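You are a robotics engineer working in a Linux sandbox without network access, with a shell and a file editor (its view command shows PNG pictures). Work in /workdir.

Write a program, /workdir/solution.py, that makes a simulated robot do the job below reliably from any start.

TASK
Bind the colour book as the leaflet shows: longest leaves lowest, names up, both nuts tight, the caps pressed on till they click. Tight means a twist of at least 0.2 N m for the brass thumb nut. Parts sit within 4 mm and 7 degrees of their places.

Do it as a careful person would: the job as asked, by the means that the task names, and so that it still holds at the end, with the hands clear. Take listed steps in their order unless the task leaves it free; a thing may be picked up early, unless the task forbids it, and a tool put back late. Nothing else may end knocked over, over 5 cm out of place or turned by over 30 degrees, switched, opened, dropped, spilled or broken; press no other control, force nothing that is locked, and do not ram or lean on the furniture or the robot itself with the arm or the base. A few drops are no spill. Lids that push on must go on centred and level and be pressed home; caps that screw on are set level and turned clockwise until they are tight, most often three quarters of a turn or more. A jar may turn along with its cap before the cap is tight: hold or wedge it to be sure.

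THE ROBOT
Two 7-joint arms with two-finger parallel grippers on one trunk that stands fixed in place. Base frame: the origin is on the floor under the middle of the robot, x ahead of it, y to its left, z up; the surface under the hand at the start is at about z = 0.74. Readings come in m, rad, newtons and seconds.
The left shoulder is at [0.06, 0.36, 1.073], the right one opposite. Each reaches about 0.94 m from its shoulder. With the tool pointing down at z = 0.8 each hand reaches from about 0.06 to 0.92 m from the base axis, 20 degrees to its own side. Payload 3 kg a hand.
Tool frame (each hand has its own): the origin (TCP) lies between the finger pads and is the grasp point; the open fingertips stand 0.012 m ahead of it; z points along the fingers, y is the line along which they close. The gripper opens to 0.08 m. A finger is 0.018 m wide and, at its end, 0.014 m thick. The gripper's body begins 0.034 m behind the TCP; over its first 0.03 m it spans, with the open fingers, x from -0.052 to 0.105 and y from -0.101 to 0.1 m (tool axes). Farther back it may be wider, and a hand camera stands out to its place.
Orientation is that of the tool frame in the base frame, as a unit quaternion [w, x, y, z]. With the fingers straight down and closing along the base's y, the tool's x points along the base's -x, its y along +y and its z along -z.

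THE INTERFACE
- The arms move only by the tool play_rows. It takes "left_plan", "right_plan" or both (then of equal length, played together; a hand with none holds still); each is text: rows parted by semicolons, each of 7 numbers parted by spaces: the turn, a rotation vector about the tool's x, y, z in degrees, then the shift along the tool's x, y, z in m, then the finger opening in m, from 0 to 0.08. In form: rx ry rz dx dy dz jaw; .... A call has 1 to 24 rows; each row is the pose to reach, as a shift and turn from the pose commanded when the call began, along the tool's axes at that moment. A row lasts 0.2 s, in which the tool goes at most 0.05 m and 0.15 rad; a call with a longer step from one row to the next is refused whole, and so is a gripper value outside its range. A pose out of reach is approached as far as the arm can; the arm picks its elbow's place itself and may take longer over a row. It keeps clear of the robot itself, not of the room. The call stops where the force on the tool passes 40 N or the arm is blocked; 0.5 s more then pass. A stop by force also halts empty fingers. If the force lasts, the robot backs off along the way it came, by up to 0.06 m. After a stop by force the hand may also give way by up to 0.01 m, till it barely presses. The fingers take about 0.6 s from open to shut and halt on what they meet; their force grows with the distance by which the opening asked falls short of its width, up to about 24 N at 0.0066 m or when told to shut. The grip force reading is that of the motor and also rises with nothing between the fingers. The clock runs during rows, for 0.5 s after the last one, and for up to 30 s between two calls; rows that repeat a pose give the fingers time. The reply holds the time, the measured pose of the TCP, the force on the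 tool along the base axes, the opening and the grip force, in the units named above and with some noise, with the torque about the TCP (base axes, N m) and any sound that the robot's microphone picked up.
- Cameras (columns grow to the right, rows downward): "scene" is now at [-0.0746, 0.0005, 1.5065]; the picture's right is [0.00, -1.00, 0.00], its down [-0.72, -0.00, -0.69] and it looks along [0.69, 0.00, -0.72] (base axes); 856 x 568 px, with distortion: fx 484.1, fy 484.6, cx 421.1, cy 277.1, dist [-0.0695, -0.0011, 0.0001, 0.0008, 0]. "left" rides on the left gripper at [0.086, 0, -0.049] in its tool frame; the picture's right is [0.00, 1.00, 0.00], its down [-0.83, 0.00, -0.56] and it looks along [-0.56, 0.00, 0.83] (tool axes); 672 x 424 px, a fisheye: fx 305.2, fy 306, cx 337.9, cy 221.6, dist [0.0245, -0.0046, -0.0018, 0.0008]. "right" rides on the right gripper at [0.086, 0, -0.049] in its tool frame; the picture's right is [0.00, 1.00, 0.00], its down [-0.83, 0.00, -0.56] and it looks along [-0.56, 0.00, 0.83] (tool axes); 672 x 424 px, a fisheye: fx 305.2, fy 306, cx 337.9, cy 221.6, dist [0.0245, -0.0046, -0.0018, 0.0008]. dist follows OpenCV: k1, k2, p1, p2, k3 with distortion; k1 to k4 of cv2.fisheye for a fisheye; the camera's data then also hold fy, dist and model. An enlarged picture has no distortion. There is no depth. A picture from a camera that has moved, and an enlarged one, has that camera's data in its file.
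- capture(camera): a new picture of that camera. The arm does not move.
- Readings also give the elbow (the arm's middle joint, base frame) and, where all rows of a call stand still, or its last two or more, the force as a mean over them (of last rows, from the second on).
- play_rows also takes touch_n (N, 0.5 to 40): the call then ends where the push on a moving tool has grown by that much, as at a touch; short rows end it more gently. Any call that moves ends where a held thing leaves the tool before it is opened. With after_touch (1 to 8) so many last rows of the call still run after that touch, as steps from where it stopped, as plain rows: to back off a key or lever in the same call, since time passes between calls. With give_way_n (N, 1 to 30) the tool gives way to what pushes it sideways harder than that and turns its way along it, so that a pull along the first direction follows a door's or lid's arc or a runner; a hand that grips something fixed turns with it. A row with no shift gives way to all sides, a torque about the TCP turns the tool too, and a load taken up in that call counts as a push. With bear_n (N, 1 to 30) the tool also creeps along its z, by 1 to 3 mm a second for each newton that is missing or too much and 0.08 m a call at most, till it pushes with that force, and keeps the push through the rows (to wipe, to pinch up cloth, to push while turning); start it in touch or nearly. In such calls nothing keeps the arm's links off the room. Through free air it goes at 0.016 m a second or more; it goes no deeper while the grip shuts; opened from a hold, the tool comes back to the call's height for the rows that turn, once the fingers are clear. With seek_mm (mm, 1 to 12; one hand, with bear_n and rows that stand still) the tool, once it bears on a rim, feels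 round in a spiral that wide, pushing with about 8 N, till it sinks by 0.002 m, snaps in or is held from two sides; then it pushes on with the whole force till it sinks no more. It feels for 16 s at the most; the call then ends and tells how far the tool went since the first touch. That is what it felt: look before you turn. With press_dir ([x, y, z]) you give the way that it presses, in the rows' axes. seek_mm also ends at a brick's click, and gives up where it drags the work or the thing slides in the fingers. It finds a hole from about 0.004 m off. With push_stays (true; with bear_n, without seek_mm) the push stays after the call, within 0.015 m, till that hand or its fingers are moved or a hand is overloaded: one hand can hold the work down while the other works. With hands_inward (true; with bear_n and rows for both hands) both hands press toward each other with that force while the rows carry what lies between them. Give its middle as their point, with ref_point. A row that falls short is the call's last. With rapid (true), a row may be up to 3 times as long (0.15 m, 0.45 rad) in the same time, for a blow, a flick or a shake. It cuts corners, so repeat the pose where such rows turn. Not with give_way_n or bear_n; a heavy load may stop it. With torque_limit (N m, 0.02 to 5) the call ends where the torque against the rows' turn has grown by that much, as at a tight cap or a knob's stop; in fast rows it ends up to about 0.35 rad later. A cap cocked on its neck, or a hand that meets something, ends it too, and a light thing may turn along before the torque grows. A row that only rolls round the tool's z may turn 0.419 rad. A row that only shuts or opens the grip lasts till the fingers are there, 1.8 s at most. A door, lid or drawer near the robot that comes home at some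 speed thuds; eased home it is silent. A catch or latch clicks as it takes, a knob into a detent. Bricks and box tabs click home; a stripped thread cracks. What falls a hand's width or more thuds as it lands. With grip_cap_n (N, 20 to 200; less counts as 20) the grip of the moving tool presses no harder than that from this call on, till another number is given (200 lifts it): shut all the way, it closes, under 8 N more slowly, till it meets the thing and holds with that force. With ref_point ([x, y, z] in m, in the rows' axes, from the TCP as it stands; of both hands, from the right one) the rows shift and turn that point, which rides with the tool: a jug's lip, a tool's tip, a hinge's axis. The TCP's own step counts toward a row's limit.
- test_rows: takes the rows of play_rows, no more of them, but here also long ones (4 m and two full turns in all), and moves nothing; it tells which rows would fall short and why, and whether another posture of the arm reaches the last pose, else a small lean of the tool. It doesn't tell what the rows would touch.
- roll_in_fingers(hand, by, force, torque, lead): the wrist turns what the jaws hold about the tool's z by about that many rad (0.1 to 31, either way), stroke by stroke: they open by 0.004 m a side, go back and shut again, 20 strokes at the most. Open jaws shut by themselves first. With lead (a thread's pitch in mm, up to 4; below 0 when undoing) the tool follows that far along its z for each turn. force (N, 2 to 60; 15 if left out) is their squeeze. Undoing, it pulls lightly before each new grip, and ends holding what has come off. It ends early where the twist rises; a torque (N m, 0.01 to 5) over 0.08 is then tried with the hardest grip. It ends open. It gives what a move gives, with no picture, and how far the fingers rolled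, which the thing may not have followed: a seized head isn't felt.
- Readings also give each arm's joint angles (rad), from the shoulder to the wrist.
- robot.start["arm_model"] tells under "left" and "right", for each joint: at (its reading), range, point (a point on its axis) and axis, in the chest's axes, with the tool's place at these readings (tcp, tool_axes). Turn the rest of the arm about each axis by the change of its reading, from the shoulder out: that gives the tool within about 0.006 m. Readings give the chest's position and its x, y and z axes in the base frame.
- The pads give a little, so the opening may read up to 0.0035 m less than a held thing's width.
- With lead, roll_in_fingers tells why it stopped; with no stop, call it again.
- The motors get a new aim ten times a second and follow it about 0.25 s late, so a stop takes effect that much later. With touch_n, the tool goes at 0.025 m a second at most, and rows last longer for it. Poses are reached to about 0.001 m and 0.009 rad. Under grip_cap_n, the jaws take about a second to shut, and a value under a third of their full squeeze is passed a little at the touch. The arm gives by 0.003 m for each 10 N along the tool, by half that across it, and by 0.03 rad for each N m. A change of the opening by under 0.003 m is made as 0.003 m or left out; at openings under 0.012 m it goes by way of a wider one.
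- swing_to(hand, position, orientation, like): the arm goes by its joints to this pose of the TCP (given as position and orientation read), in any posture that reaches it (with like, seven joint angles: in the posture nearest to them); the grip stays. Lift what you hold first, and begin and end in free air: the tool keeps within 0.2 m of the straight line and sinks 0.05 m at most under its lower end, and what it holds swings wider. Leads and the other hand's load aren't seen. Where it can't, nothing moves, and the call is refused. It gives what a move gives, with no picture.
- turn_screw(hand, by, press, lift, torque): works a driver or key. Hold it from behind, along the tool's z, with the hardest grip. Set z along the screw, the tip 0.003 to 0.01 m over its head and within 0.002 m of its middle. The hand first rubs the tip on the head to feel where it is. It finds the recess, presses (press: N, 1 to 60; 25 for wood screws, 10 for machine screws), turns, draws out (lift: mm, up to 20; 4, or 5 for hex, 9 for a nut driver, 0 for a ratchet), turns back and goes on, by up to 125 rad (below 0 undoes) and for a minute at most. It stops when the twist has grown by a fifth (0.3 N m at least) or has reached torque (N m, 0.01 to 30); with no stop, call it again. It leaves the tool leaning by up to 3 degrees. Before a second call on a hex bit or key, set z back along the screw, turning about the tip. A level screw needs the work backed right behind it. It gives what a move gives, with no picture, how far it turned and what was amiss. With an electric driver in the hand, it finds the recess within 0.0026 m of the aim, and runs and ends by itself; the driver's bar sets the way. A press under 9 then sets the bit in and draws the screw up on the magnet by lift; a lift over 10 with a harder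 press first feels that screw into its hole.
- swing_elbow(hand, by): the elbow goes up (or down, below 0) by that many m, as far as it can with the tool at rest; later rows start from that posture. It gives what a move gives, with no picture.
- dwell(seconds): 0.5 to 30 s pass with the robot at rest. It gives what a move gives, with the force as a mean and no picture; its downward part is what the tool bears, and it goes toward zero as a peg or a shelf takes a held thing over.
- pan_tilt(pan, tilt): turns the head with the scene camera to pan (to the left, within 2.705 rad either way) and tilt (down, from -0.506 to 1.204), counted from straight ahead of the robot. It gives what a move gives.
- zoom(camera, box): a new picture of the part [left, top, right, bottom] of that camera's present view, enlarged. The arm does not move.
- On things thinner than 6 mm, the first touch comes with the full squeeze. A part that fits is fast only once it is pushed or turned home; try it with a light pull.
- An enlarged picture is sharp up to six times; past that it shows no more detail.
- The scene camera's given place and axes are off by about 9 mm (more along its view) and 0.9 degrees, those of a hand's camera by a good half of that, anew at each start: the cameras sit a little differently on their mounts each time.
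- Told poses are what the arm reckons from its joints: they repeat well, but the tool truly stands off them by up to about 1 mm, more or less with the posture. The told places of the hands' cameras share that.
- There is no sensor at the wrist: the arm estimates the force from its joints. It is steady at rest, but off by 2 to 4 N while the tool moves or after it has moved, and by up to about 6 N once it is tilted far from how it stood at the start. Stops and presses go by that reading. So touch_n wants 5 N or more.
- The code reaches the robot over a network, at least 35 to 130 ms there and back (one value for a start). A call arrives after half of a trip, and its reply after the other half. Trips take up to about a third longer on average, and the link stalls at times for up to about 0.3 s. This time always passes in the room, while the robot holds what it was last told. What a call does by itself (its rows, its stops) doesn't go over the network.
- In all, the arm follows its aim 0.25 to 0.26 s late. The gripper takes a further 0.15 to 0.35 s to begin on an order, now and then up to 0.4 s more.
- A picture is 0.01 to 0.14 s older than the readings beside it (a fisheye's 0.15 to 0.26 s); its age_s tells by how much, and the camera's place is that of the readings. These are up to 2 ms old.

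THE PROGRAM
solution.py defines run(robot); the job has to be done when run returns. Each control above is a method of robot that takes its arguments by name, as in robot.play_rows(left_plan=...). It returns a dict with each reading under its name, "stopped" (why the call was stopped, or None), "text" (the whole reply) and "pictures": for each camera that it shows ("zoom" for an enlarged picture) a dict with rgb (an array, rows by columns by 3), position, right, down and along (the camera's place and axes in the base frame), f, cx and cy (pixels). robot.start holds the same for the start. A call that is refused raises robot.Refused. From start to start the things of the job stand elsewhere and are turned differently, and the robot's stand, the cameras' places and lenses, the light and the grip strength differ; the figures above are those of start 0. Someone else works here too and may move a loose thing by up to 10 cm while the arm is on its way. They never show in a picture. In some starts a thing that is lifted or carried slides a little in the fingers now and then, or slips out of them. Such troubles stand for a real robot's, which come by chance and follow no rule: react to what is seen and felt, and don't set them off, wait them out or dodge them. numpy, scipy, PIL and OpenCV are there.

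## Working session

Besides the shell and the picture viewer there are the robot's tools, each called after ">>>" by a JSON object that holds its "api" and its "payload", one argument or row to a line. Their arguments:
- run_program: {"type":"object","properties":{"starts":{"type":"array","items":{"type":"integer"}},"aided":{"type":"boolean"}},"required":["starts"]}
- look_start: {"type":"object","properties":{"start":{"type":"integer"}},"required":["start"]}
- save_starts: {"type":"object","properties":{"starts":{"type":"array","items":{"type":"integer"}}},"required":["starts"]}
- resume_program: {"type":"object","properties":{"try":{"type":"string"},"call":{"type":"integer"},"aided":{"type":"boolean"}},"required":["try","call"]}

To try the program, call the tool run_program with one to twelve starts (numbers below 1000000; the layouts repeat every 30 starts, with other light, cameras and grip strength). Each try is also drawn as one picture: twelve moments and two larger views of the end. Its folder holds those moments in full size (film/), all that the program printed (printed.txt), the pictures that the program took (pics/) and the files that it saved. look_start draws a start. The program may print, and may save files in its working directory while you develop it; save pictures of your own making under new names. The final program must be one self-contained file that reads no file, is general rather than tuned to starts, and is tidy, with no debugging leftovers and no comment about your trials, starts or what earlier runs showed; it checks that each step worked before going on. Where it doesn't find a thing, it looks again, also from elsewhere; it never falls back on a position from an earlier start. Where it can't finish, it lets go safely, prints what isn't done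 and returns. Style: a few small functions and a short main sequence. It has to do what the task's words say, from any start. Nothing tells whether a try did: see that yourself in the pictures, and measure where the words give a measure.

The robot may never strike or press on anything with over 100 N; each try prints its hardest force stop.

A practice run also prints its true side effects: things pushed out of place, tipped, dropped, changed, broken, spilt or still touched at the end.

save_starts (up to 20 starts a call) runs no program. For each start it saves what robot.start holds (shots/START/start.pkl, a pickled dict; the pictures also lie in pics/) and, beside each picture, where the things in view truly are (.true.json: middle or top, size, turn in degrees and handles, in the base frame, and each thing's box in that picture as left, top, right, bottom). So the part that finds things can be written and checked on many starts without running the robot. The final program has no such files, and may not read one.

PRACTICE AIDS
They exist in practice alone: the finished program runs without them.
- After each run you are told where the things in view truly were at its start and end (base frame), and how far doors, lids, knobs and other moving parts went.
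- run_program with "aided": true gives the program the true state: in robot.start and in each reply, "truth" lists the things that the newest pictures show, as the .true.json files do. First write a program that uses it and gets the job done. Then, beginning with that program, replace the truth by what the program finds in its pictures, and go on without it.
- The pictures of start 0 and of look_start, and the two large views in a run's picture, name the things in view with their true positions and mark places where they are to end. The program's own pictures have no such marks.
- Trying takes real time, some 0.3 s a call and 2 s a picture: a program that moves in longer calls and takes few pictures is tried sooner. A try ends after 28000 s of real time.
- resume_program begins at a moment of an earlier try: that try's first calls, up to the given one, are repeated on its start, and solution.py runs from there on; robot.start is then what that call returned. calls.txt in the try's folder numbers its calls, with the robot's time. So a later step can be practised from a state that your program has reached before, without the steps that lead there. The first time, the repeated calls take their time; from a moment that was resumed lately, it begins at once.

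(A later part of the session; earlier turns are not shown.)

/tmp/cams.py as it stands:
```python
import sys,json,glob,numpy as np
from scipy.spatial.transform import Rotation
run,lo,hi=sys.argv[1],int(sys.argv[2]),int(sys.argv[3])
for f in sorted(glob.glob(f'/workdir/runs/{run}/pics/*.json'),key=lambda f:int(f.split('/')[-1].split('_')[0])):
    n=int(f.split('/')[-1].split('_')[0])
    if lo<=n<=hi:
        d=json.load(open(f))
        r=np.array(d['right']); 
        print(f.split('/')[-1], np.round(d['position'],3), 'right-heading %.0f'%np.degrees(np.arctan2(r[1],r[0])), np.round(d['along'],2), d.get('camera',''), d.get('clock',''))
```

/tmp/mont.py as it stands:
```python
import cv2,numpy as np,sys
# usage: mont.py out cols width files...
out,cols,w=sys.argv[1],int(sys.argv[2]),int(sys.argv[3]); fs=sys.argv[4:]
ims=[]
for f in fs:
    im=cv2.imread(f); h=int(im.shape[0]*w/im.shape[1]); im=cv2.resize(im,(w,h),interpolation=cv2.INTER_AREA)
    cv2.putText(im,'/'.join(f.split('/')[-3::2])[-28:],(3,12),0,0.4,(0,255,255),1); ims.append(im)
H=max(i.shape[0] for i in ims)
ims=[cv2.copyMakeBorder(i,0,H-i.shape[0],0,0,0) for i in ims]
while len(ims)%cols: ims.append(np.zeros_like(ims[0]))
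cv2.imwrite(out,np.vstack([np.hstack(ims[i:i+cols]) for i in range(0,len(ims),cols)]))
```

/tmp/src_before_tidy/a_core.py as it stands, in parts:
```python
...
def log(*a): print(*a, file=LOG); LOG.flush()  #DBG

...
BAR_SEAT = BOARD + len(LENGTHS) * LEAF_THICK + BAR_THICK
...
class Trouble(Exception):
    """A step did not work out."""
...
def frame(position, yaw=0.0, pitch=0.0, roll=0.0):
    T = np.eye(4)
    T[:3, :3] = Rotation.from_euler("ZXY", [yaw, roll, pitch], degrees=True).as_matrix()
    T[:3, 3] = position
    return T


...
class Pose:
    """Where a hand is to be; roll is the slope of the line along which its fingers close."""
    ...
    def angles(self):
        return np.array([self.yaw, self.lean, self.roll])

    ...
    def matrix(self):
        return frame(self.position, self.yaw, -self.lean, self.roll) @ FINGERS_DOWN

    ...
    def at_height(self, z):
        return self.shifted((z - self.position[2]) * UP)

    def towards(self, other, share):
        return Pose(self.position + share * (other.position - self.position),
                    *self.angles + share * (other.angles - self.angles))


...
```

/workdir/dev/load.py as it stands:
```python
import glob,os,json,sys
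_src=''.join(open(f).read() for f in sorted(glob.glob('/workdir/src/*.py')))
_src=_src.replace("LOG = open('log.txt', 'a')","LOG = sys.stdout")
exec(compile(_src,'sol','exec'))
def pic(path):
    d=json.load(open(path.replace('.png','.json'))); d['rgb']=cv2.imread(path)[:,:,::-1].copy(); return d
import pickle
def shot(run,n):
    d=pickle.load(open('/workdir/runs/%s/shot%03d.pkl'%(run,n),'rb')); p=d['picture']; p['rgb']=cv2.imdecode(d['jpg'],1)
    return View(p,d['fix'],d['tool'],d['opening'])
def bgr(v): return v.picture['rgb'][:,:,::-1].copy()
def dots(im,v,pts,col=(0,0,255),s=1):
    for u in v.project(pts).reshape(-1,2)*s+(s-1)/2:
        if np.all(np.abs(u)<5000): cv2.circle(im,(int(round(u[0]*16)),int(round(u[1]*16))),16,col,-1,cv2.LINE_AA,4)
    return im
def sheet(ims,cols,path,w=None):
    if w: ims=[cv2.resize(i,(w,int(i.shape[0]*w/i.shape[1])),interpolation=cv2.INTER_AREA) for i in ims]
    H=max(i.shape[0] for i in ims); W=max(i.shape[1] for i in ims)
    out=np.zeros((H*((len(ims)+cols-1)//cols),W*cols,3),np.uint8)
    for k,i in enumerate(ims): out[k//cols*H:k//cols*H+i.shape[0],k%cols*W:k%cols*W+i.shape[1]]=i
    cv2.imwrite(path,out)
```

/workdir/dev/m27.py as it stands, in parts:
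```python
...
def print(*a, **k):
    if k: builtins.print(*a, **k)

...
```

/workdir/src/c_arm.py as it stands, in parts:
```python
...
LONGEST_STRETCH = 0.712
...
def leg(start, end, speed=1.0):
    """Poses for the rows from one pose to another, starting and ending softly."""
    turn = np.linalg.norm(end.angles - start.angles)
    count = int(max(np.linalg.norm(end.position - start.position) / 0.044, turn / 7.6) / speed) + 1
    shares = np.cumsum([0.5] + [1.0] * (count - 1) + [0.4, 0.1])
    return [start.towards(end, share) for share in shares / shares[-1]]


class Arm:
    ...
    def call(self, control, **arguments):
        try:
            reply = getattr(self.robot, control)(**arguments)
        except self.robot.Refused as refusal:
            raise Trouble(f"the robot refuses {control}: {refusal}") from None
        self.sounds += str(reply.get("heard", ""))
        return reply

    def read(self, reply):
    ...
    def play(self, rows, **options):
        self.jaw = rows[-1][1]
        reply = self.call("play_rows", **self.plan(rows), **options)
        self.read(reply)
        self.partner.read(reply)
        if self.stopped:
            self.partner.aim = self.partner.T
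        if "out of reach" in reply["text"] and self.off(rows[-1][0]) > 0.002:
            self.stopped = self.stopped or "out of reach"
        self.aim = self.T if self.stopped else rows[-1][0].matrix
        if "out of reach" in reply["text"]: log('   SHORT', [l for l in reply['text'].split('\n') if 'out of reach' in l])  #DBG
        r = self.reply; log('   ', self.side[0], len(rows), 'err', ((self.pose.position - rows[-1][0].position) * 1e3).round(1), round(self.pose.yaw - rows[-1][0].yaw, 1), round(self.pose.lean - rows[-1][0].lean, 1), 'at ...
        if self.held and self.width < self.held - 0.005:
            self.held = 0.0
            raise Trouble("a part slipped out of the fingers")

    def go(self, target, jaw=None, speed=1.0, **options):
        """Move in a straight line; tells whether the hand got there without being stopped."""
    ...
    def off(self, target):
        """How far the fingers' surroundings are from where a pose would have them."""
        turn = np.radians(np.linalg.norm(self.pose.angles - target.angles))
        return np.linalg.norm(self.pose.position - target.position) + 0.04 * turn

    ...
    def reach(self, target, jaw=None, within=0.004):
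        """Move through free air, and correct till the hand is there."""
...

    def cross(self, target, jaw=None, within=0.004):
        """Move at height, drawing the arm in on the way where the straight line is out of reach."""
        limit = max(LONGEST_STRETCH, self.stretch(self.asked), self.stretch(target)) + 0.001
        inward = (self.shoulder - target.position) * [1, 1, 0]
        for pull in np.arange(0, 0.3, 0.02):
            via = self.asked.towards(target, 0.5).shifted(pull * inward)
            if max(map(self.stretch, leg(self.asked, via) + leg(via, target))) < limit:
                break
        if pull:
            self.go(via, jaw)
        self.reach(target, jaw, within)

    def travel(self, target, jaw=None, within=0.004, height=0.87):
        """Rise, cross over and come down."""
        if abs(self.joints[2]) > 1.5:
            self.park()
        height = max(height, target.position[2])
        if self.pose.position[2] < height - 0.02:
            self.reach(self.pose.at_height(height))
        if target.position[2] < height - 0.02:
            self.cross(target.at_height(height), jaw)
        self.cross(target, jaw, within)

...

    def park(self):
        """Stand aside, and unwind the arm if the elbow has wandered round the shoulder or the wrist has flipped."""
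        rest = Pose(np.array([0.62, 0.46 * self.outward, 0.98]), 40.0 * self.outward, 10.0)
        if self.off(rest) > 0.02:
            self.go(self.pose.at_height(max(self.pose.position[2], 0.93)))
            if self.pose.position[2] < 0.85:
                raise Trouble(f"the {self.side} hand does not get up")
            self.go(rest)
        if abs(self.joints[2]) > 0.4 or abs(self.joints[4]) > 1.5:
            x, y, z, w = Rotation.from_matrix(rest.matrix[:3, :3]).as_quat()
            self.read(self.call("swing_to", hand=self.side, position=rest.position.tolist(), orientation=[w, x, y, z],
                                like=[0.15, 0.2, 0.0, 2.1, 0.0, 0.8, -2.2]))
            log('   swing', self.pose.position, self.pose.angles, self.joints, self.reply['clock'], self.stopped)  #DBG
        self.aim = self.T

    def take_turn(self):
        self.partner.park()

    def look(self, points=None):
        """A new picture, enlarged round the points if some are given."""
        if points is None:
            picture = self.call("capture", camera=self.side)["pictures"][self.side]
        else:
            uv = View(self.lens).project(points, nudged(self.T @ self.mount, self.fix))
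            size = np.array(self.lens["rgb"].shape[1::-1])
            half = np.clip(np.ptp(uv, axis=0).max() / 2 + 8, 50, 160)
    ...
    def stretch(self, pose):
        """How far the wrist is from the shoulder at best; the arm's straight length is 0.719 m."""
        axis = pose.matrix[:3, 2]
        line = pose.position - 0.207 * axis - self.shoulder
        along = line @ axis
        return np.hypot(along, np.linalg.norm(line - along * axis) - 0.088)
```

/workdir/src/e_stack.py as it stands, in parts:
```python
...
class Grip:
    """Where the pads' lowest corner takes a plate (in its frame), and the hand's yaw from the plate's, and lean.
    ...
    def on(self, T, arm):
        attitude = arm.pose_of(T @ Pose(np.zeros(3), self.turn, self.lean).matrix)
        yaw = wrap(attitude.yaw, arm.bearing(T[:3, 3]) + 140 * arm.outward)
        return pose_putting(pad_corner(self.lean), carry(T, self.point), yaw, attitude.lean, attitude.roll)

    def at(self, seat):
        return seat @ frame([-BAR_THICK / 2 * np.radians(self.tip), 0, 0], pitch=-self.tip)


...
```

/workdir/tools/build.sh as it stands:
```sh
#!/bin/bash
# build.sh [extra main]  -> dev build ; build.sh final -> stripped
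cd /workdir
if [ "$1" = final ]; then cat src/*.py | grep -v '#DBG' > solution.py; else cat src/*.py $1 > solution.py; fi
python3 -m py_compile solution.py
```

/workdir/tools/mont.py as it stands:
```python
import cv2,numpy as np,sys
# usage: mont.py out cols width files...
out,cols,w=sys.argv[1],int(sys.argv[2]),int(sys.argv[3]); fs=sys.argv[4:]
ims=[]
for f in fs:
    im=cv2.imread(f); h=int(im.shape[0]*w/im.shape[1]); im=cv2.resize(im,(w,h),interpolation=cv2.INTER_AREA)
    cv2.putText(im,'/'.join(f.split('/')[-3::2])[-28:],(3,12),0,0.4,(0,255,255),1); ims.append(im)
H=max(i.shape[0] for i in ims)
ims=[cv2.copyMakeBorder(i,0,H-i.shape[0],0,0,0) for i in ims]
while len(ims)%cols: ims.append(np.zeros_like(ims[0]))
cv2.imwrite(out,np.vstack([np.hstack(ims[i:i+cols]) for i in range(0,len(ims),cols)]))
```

```bash
cd /workdir; python3 - <<'E'
p='src/c_arm.py'
s=open(p).read()
a=s.index("    def cross(self"); b=s.index("    def travel(self")
s=s[:a]+'''    def detour(self, target):
        """Where the straight line is out of reach: a pose to go by, with the arm drawn in or turning sooner or later."""
        start = self.asked
        limit = max(LONGEST_STRETCH, self.stretch(start), self.stretch(target)) + 0.001
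        middle, inward = start.towards(target, 0.5).position, (self.shoulder - target.position) * [1, 1, 0]
        for k, (turned, pull) in enumerate(itertools.product((0.5, 0, 1), np.arange(0, 0.3, 0.02))):
            via = Pose(middle + pull * inward, *start.towards(target, turned).angles)
            if max(map(self.stretch, leg(start, via) + leg(via, target))) < limit:
                return [via] if k else []
        return []

    def cross(self, target, jaw=None, within=0.004):
        for via in self.detour(target):
            self.go(via, jaw)
        self.reach(target, jaw, within)

'''+s[b:]
a=s.index("    def park(self"); b=s.index("    def take_turn(self")
s=s[:a]+'''    def park(self):
        """Stand aside; go by the joints if the way is barred, the elbow has wandered or the wrist has flipped."""
        rest = Pose(np.array([0.62, 0.46 * self.outward, 0.98]), 40.0 * self.outward, 10.0)
        if self.off(rest) > 0.02:
            self.go(self.pose.at_height(max(self.pose.position[2], 0.93)))
            if self.pose.position[2] < 0.85:
                raise Trouble(f"the {self.side} hand does not get up")
            for pose in self.detour(rest) + [rest]:
                self.go(pose)
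        if self.off(rest) > 0.02 or abs(self.joints[2]) > 0.4 or abs(self.joints[4]) > 1.5:
            self.swing(rest)
        self.aim = self.T
        if self.off(rest) > 0.02:
            raise Trouble(f"the {self.side} hand does not get out of the way")

    def swing(self, rest):
        """Take the usual posture at the resting pose; the yaw is counted afresh from there."""
        x, y, z, w = Rotation.from_matrix(rest.matrix[:3, :3]).as_quat()
        reply = self.call("swing_to", hand=self.side, position=rest.position.tolist(), orientation=[w, x, y, z],
                          like=[0.15, 0.2, 0.0, 2.1, 0.0, 0.8, -2.2])
        log('   swing from', self.pose.position, self.pose.angles, self.joints, reply['clock'], reply['stopped'])  #DBG
        self.pose = rest
        self.read(reply)

'''+s[b:]
open(p,'w').write(s)
E
cat > /tmp/t.py <<'E'
exec(open('/workdir/dev/load.py').read())
def mk(side):
    a=Arm.__new__(Arm); a.side=side; a.outward=1 if side=='left' else -1; a.shoulder=np.array([0.06,0.36*a.outward,1.073]); a.pose=Pose(None,140.0*a.outward,0.); return a
for side in ('left','right'):
    a=mk(side); rest=Pose(np.array([0.62,0.46*a.outward,0.98]),40.0*a.outward,10.0)
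    for bx,by in ((.833,.02),(.833,-.03),(.833,.07)):
        for tip,lean in itertools.product((0,2,4),(33,42)):
            g=Grip(np.array([0,0,-.01]),-90*a.outward,lean,tip)
            p=g.on(frame([bx,by,0])@g.at(frame([0,0,BAR_SEAT])),a)
            if a.stretch(p)>LONGEST_STRETCH+.008: continue
            p=p.at_height(.93); a.pose=p; a.aim=p.matrix
            v=a.detour(rest); way=[p]+v+[rest]
            print(side,bx,by,lean,tip,round(a.stretch(p),3),'straight %.3f'%max(map(a.stretch,leg(p,rest))),[(w.position.round(2),w.angles.round()) for w in v], '%.3f'%max(a.stretch(q) for e in zip(way,way[1:]) for q in leg(*e)))
E
python3 /tmp/t.py; awk 'length>120 && !/#DBG/' src/*.py
```

```text
left 0.833 0.02 42 2 0.707 straight 0.754 [(array([0.63, 0.22, 0.96]), array([155.,  26.,   1.]))] 0.711
left 0.833 0.02 33 4 0.708 straight 0.732 [(array([0.67, 0.23, 0.96]), array([155.,  22.,   2.]))] 0.710
left 0.833 0.02 42 4 0.702 straight 0.750 [(array([0.64, 0.23, 0.96]), array([155.,  26.,   2.]))] 0.710
left 0.833 0.07 33 0 0.706 straight 0.734 [(array([0.67, 0.25, 0.96]), array([155.,  21.,   0.]))] 0.713
left 0.833 0.07 42 0 0.7 straight 0.752 [(array([0.63, 0.25, 0.96]), array([155.,  26.,   0.]))] 0.709
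left 0.833 0.07 33 2 0.7 straight 0.730 [(array([0.68, 0.26, 0.96]), array([155.,  22.,   1.]))] 0.711
left 0.833 0.07 42 2 0.695 straight 0.748 [(array([0.65, 0.25, 0.96]), array([155.,  26.,   1.]))] 0.712
left 0.833 0.07 33 4 0.694 straight 0.726 [(array([0.69, 0.26, 0.96]), array([155.,  22.,   2.]))] 0.710
left 0.833 0.07 42 4 0.69 straight 0.745 [(array([0.66, 0.25, 0.96]), array([155.,  26.,   2.]))] 0.712
right 0.833 -0.03 42 0 0.709 straight 0.756 [(array([ 0.61, -0.23,  0.96]), array([-155.,   26.,    0.]))] 0.712
right 0.833 -0.03 33 2 0.711 straight 0.735 [(array([ 0.66, -0.23,  0.96]), array([-155.,   22.,   -1.]))] 0.711
right 0.833 -0.03 42 2 0.704 straight 0.753 [(array([ 0.63, -0.23,  0.96]), array([-155.,   26.,   -1.]))] 0.710
right 0.833 -0.03 33 4 0.705 straight 0.731 [(array([ 0.68, -0.24,  0.96]), array([-155.,   22.,   -2.]))] 0.712
right 0.833 -0.03 42 4 0.699 straight 0.749 [(array([ 0.65, -0.23,  0.96]), array([-155.,   26.,   -2.]))] 0.713
        """Where the straight line is out of reach: a pose to go by, with the arm drawn in or turning sooner or later."""
```

```bash
cd /workdir; sed -i 's|"""Where the straight line is out of reach: a pose to go by, with the arm drawn in or turning sooner or later."""|"""A pose to go by if the straight line is out of reach: the arm draws in, or turns sooner or later."""|' src/c_arm.py; ls runs/071_start24/pics | grep png | sort -n | tail -42 | tr '\n' ' '; P=runs/071_start21/pics; python3 tools/mont.py /tmp/m.png 4 380 $P/430_zoom.png $P/432_zoom.png $P/434_zoom.png $P/490_zoom.png; sed -n 1,149p src/f_small.py
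```

```text
491_zoom.png 497_zoom.png 501_zoom.png 511_zoom.png 518_zoom.png 523_zoom.png 795_zoom.png 797_zoom.png 802_zoom.png 1025_zoom.png 1028_zoom.png 1032_zoom.png 1042_zoom.png 1045_zoom.png 1048_right.png 1050_right.png 1052_right.png 1054_right.png 1057_zoom.png 1060_zoom.png 1062_zoom.png 1066_zoom.png 1069_zoom.png 1071_zoom.png 1077_zoom.png 1087_zoom.png 1093_zoom.png 1096_zoom.png 1110_zoom.png 1119_zoom.png 1122_zoom.png 1125_right.png 1127_right.png 1129_right.png 1131_right.png 1134_zoom.png 1137_zoom.png 1139_zoom.png 1148_zoom.png 1155_zoom.png 1163_zoom.png 1168_zoom.png 

# ---------------------------------------------------------------- finding the nuts and caps

def brassiness(colours):
    orange, yellow = colours[..., 0] - colours[..., 1], colours[..., 1] - colours[..., 2]
    glare = np.maximum(colours[..., 0] - np.log(212), 0)
    return cv2.GaussianBlur(np.minimum(yellow - orange, yellow + 3 * orange - 0.3) + 3 * glare, (0, 0), 0.8)


def darkness(colours):
    return cv2.GaussianBlur(-colours.max(-1), (0, 0), 0.8)


@dataclass(frozen=True)
class Kind:
    """A round part. Its rims are (radius, height over the grip's middle, way their face looks); the first two
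    bound the wall that is gripped. Its middle lies at one point of the tool to mount it, at another to turn it."""
    name: str
    rims: tuple
    likeness: object
    mount_point: tuple
    turn_point: tuple

    @property
    def radius(self):
        return self.rims[0][0]

    def depth(self, axes):
        """How far the part reaches below its middle when its axis points this way."""
        axes = np.asarray(axes).T
        return np.max([radius * np.hypot(axes[0], axes[1]) - height * axes[2] for radius, height, _ in self.rims], 0)


NUT = Kind("nut", ((0.0127, 0.005, 1), (0.0127, -0.005, -1), (0.0075, -0.010, -1), (0.0036, 0.005, 1),
                   (0.0036, -0.010, -1)), brassiness, (-0.004, 0, 0.008), (0, 0, 0.008))
CAP = Kind("cap", ((0.0071, 0.0045, 1), (0.0071, -0.0075, -1), (0.004, 0.0075, 1), (0.0033, -0.0075, -1)),
           darkness, (-0.007, 0, 0.0118), (0, 0, 0.0095))


@dataclass(eq=False)
class Part:
    """A nut or cap, with its axis towards its top, and a picture of the ground round it."""
    kind: Kind
    middle: np.ndarray
    axis: np.ndarray
    ground: View = None

    @property
    def is_upright(self):
        return tilt_of(self.axis) < 15

    @property
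    def hull(self):
        across = Rotation.align_vectors([self.axis], [UP])[0].apply(spokes(12))
        return np.vstack([self.middle + radius * across + height * self.axis for radius, height, _ in self.kind.rims])

    def moved(self, T):
        return Part(self.kind, carry(T, self.middle), T[:3, :3] @ self.axis)


class EdgeMap:
    """How clear an edge a picture has at each spot round a place, for each of eight directions."""
    STEP, HALF = 0.00025, 128

    def __init__(self, view, place):
        self.eye, self.range = view.T[:3, 3], np.linalg.norm(place - view.T[:3, 3])
        self.facing = Rotation.align_vectors([place - self.eye], [UP])[0].as_matrix()
        ticks = np.arange(-self.HALF, self.HALF) * self.STEP
        points = place + np.stack(np.broadcast_arrays(ticks[:, None], ticks, 0.0), -1) @ self.facing.T
        du, dv = np.gradient(cv2.GaussianBlur(view.colours(points), (0, 0), 0.8), axis=(0, 1))
        slopes = np.array([np.linalg.norm(du * c + dv * s, axis=2) for c, s, _ in spokes(16)[:8]])
        self.sharp = np.tanh(np.maximum(slopes - 0.7 * np.roll(slopes, 4, 0), 0) / 0.06) * view.sees(points)
        self.soft = self.sharp

    def soften(self, blur):
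        size = blur / self.STEP
        widened = ndimage.maximum_filter(self.sharp, (1, int(size) | 1, int(size) | 1))
        self.soft = ndimage.gaussian_filter(widened, (0, size / 2, size / 2))

    def cells(self, points):
        X = (points - self.eye) @ self.facing
        return X[..., :2] / X[..., 2:] * self.range / self.STEP + self.HALF

    def support(self, points, tangents):
        cells = self.cells(points)
        run = self.cells(points + 1e-4 * tangents) - cells
        direction = np.round(np.arctan2(-run[..., 0], run[..., 1]) / np.pi * 8).astype(int) % 8
        cells = np.clip(np.round(cells).astype(int), 0, 2 * self.HALF - 1)
        return self.soft[direction, cells[..., 0], cells[..., 1]]


def contours(kind, middles, axes, eye):
    """For many poses of a part: points on its rims and flanks, their tangents, and whether the eye sees them."""
    sight = unit(eye - middles)
    facing, aside = (axes * sight).sum(1)[:, None], unit(np.cross(axes, sight))
    middles, axes, aside, ahead = (v[:, None] for v in (middles, axes, aside, np.cross(aside, axes)))
    pieces = []
    for k, (radius, height, face) in enumerate(kind.rims):
        c, s = spokes(int(8 + 1200 * radius)).T[:2, :, None]
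        seen = (face * facing > 0.15) | ((s.T > 0.05) & (k < 2) & (face * facing > -0.9))
        pieces.append((middles + height * axes + radius * (c * aside + s * ahead), c * ahead - s * aside, seen))
    heights = np.linspace(kind.rims[0][1], kind.rims[1][1], 7)[1:-1, None]
    for side in (-kind.radius, kind.radius):
        seen = np.abs(facing + 0 * heights.T) < 0.9
        pieces.append((middles + heights * axes + side * aside, axes + 0 * heights, seen))
    return [np.hstack(column) for column in zip(*pieces)]


def fit_part(views, kind, middles, axes, fixed=np.zeros(3), sway=1.0):
    """Improve many guesses by chance steps, none along `fixed`; gives the best part and how well it matches."""
    maps, chance = [EdgeMap(view, middles.mean(0)) for view in views], np.random.default_rng(0)

    def match(middles, axes):
        shares = []
        for edges in maps:
            points, tangents, seen = contours(kind, middles, axes, edges.eye)
            shares.append((edges.support(points, tangents) * seen).sum(1) / (seen.sum(1) + 10))
        return np.mean(shares, axis=0)

    for blur, kept in ((1.5, 200), (1.1, 120), (0.8, 60), (0.6, 30), (0.4, 15), (0.3, 8), (0.3, 4)):
        for edges in maps:
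            edges.soften(blur / 1000)
        best = np.argsort(-match(middles, axes))[:kept]
        shifts, turns = chance.normal(0, 0.0006 * blur, (2, len(best), max(20, 1200 // kept), 3))
        shifts[:, 0] = turns[:, 0] = 0
        middles = middles[best, None] + shifts - (shifts @ fixed)[..., None] * fixed
        axes = unit(axes[best, None] + sway * turns / kind.radius)
        scores = match(middles.reshape(-1, 3), axes.reshape(-1, 3)).reshape(len(best), -1)
        middles, axes = (v[np.arange(len(best)), scores.argmax(1)] for v in (middles, axes))
    best = scores.max(1).argmax()
    log('fit_part', kind.name, middles[best], 'tilt %.0f to %.0f score %.2f' % (tilt_of(axes[best]), heading(axes[best]), scores.max()))  #DBG
    return Part(kind, middles[best], axes[best], views[0]), scores.max()


def seen_near(view, part, fixed=None, least=0.4, sway=1.0):
    """The part as one picture shows it close to where it is thought to be, or None.

    One picture leaves one direction open; unless another is given, that is the line of sight."""
    fixed = unit(part.middle - view.T[:3, 3] if fixed is None else fixed)
    shifts = np.random.default_rng(0).normal(0, 0.002, (600, 3))
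    middles = part.middle + shifts - np.outer(shifts @ fixed, fixed)
    seen, score = fit_part([view], part.kind, middles, np.tile(part.axis, (600, 1)), fixed, sway)
    return seen if score > least else None


def book_heights(board, points):
    """How high the board and the stacked leaves stand over the tray at these points."""
    x, y, _ = np.moveaxis(carry(np.linalg.inv(board), points), -1, 0)
```

View /tmp/m.png

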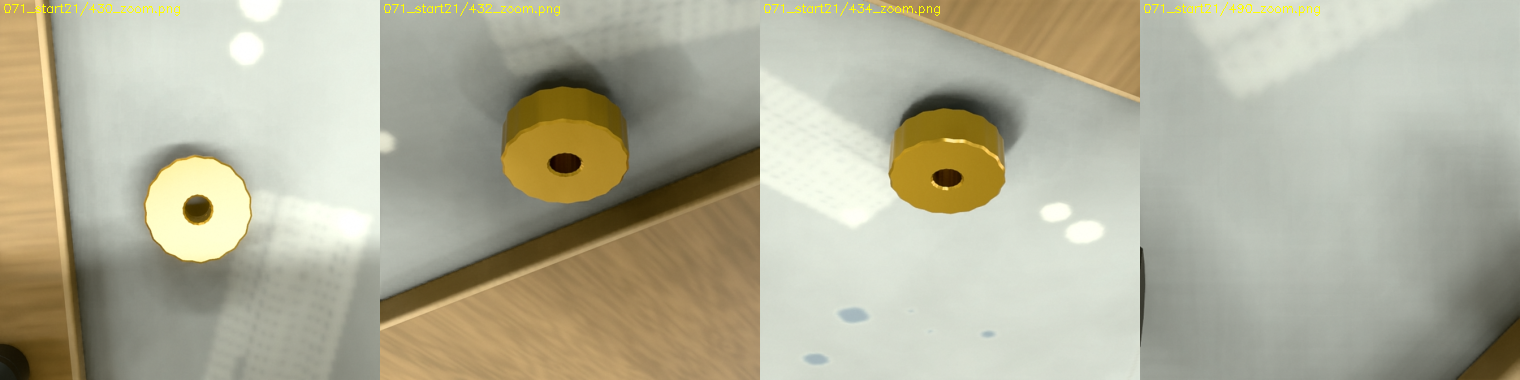

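```bash
cd /workdir; P=runs/071_start24/pics; python3 tools/mont.py /tmp/m.png 6 250 $(for n in 1025 1028 1032 1042 1045 1057 1060 1062 1066 1069 1071 1077 1087 1093 1096 1110 1119 1122 1134 1137 1139 1148 1155 1163; do echo $P/${n}_zoom.png; done); python3 /tmp/cams.py 071_start24 1025 1170; sed -n 975,1114p runs/071_start24/calls.txt | sed 's/play_rows/p/; s/ s / /' | tr '\n' ';'
```

```text
1025_zoom.json [ 0.795 -0.078  0.916] right-heading -90 [-0.11 -0.01 -0.99]  
1028_zoom.json [ 0.846 -0.128  0.929] right-heading -90 [-0.21 -0.   -0.98]  
1032_zoom.json [ 0.601 -0.282  0.872] right-heading -75 [-0.15 -0.04 -0.99]  
1042_zoom.json [ 0.796 -0.08   0.919] right-heading -90 [-0.11  0.   -0.99]  
1045_zoom.json [ 0.847 -0.105  0.931] right-heading -90 [-0.21  0.   -0.98]  
1048_right.json [ 0.64  -0.328  0.975] right-heading -90 [-0.11  0.   -0.99]  
1050_right.json [ 0.839 -0.328  0.975] right-heading -90 [-0.11 -0.   -0.99]  
1052_right.json [ 0.839 -0.508  0.975] right-heading -90 [-0.11  0.   -0.99]  
1054_right.json [ 0.639 -0.508  0.975] right-heading -90 [-0.1  -0.   -0.99]  
1057_zoom.json [ 0.568 -0.335  0.91 ] right-heading -87 [-0.07 -0.01 -1.  ]  
1060_zoom.json [ 0.496 -0.458  0.868] right-heading 153 [ 0.35  0.67 -0.65]  
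1062_zoom.json [ 0.481 -0.225  0.868] right-heading 33 [ 0.41 -0.64 -0.65]  
1066_zoom.json [ 0.557 -0.302  0.91 ] right-heading -84 [-0.07 -0.01 -1.  ]  
1069_zoom.json [ 0.494 -0.429  0.868] right-heading 157 [ 0.3   0.7  -0.65]  
1071_zoom.json [ 0.465 -0.198  0.868] right-heading 36 [ 0.45 -0.61 -0.65]  
1077_zoom.json [ 0.552 -0.396  0.882] right-heading 180 [ 0.    0.16 -0.99]  
1087_zoom.json [ 0.816 -0.104  0.929] right-heading -90 [-0.16 -0.   -0.99]  
1093_zoom.json [ 0.847 -0.105  0.932] right-heading -90 [-0.21  0.01 -0.98]  
1096_zoom.json [ 0.795 -0.079  0.919] right-heading -90 [-0.11  0.   -0.99]  
1110_zoom.json [ 0.599 -0.312  0.874] right-heading -105 [-0.15  0.04 -0.99]  
1119_zoom.json [ 0.795 -0.079  0.917] right-heading -90 [-0.11 -0.   -0.99]  
1122_zoom.json [ 0.847 -0.057  0.931] right-heading -90 [-0.21  0.   -0.98]  
1125_right.json [ 0.639 -0.328  0.975] right-heading -90 [-0.11 -0.   -0.99]  
1127_right.json [ 0.84  -0.328  0.975] right-heading -90 [-0.11 -0.   -0.99]  
1129_right.json [ 0.839 -0.508  0.974] right-heading -90 [-0.11 -0.   -0.99]  
1131_right.json [ 0.639 -0.508  0.975] right-heading -90 [-0.11 -0.   -0.99]  
1134_zoom.json [ 0.552 -0.294  0.91 ] right-heading -83 [-0.07 -0.01 -1.  ]  
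1137_zoom.json [ 0.49  -0.423  0.868] right-heading 157 [ 0.29  0.7  -0.65]  
1139_zoom.json [ 0.457 -0.192  0.869] right-heading 38 [ 0.46 -0.6  -0.65]  
1148_zoom.json [ 0.593 -0.326  0.871] right-heading -120 [-0.14  0.08 -0.99]  
1155_zoom.json [ 0.816 -0.055  0.929] right-heading -90 [-0.16 -0.   -0.99]  
1163_zoom.json [ 0.846 -0.055  0.93 ] right-heading -90 [-0.21  0.   -0.98]  
1168_zoom.json [ 0.793 -0.078  0.919] right-heading -90 [-0.11  0.   -0.99]  
975 1535.5 p;976 1538.2 swing_to;977 1541.3 p;978 1542.7 p;979 1542.9 zoom;980 1544.9 p;981 1546.4 p;982 1546.5 zoom;983 1548.1 p;984 1550.7 p;985 1550.7 capture;986 1552.9 p;987 1553.0 capture;988 1555.1 p;989 1555.2 capture;990 1557.4 p;991 1557.4 capture;992 1560.2 p;993 1561.6 p;994 1561.7 zoom;995 1563.0 p;996 1567.7 p;997 1567.7 zoom;998 1572.1 p;999 1572.2 zoom;1000 1577.8 p;1001 1582.3 p;1002 1583.7 p;1003 1583.7 zoom;1004 1585.1 p;1005 1589.7 p;1006 1589.8 zoom;1007 1594.2 p;1008 1594.2 zoom;1009 1596.5 test_rows;1010 1597.8 p;1011 1601.0 p;1012 1604.2 p;1013 1605.7 p;1014 1605.8 zoom;1015 1607.4 p;1016 1609.1 p;1017 1610.3 p;1018 1611.8 p;1019 1613.2 p;1020 1616.8 p;1021 1618.3 p;1022 1620.3 p;1023 1620.4 zoom;1024 1622.2 p;1025 1624.4 p;1026 1625.8 p;1027 1627.2 p;1028 1628.5 p;1029 1628.6 zoom;1030 1630.4 p;1031 1631.7 p;1032 1631.8 zoom;1033 1633.7 p;1034 1635.7 p;1035 1637.0 p;1036 1638.6 p;1037 1640.0 p;1038 1641.3 p;1039 1642.7 p;1040 1644.0 p;1041 1645.4 p;1042 1647.2 p;1043 1647.8 test_rows;1044 1650.6 p;1045 1652.2 p;1046 1652.2 zoom;1047 1653.8 p;1048 1655.4 p;1049 1656.8 p;1050 1658.8 p;1051 1660.9 p;1052 1663.2 swing_to;1053 1666.4 p;1054 1667.7 p;1055 1667.8 zoom;1056 1669.7 p;1057 1671.2 p;1058 1671.3 zoom;1059 1672.9 p;1060 1675.6 p;1061 1675.7 capture;1062 1677.9 p;1063 1677.9 capture;1064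 1680.1 p;1065 1680.2 capture;1066 1682.3 p;1067 1682.4 capture;1068 1685.4 p;1069 1686.8 p;1070 1686.8 zoom;1071 1688.2 p;1072 1692.9 p;1073 1693.0 zoom;1074 1697.3 p;1075 1697.4 zoom;1076 1700.4 p;1077 1704.2 p;1078 1708.0 p;1079 1710.4 swing_to;1080 1710.4 test_rows;1081 1715.2 p;1082 1716.8 p;1083 1716.8 zoom;1084 1718.5 p;1085 1720.2 p;1086 1721.5 p;1087 1722.9 p;1088 1724.5 p;1089 1727.2 p;1090 1727.3 zoom;1091 1729.1 p;1092 1730.5 p;1093 1731.8 p;1094 1734.0 p;1095 1735.2 p;1096 1736.5 p;1097 1737.9 p;1098 1737.9 zoom;1099 1739.7 p;1100 1743.5 p;1101 1746.6 p;1102 1748.0 p;1103 1748.1 zoom;1104 1749.9 p;1105 1751.8 p;1106 1753.2 p;1107 1754.8 p;1108 1756.1 p;1109 1757.5 p;1110 1758.8 p;1111 1760.2 p;1112 1762.0 p;1113 1763.5 p;1114 1766.9 p;
```

View /tmp/m.png

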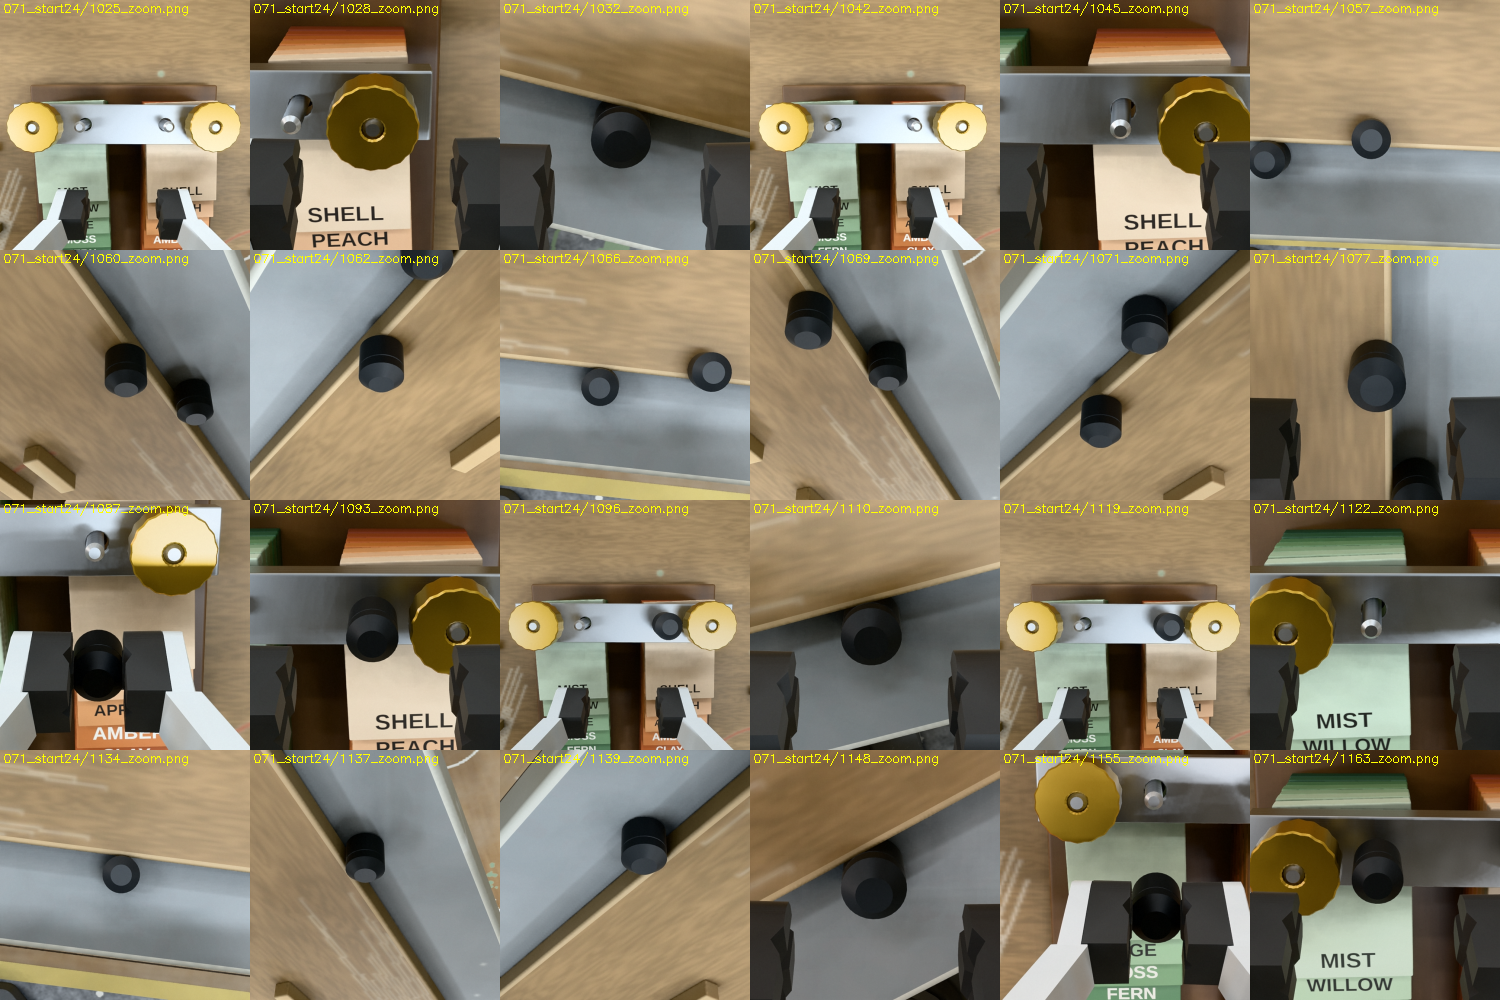

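```bash
cd /workdir; for r in runs/064_* runs/070_*; do echo -n "$(basename $r | sed 's/.*start//'): $(grep -a -m1 fit_board $r/log.txt | cut -c11-27); "; done; echo; tools/build.sh
```

```text
32: [0.8324 0.0695 0.; 34: [ 0.7815 -0.0798 ; 35: [0.782  0.0196 0.; 42: [0.781  0.02   0.; 47: [0.7805 0.0196 0.; 48: [0.781  0.1196 0.; 63: [ 0.7818 -0.0787 ; 66: [0.7815 0.0208 0.; 67: [ 0.7813 -0.0311 ; 69: [0.7811 0.0695 0.; 74: [0.7818 0.0202 0.; 75: [ 0.7821 -0.0304 ; 30: [0.7816 0.02   0.; 31: [ 0.7818 -0.0306 ; 39: [0.7826 0.0707 0.; 49: [0.7818 0.0198 0.; 67: [ 0.7813 -0.0306 ; 68: [ 0.7821 -0.0306 ; 70: [ 0.7821 -0.0297 ; 71: [0.7817 0.0196 0.; 72: [0.7813 0.0196 0.; 73: [0.7811 0.0198 0.; 76: [0.7817 0.0203 0.; 78: [0.7821 0.1204 0.; 
```

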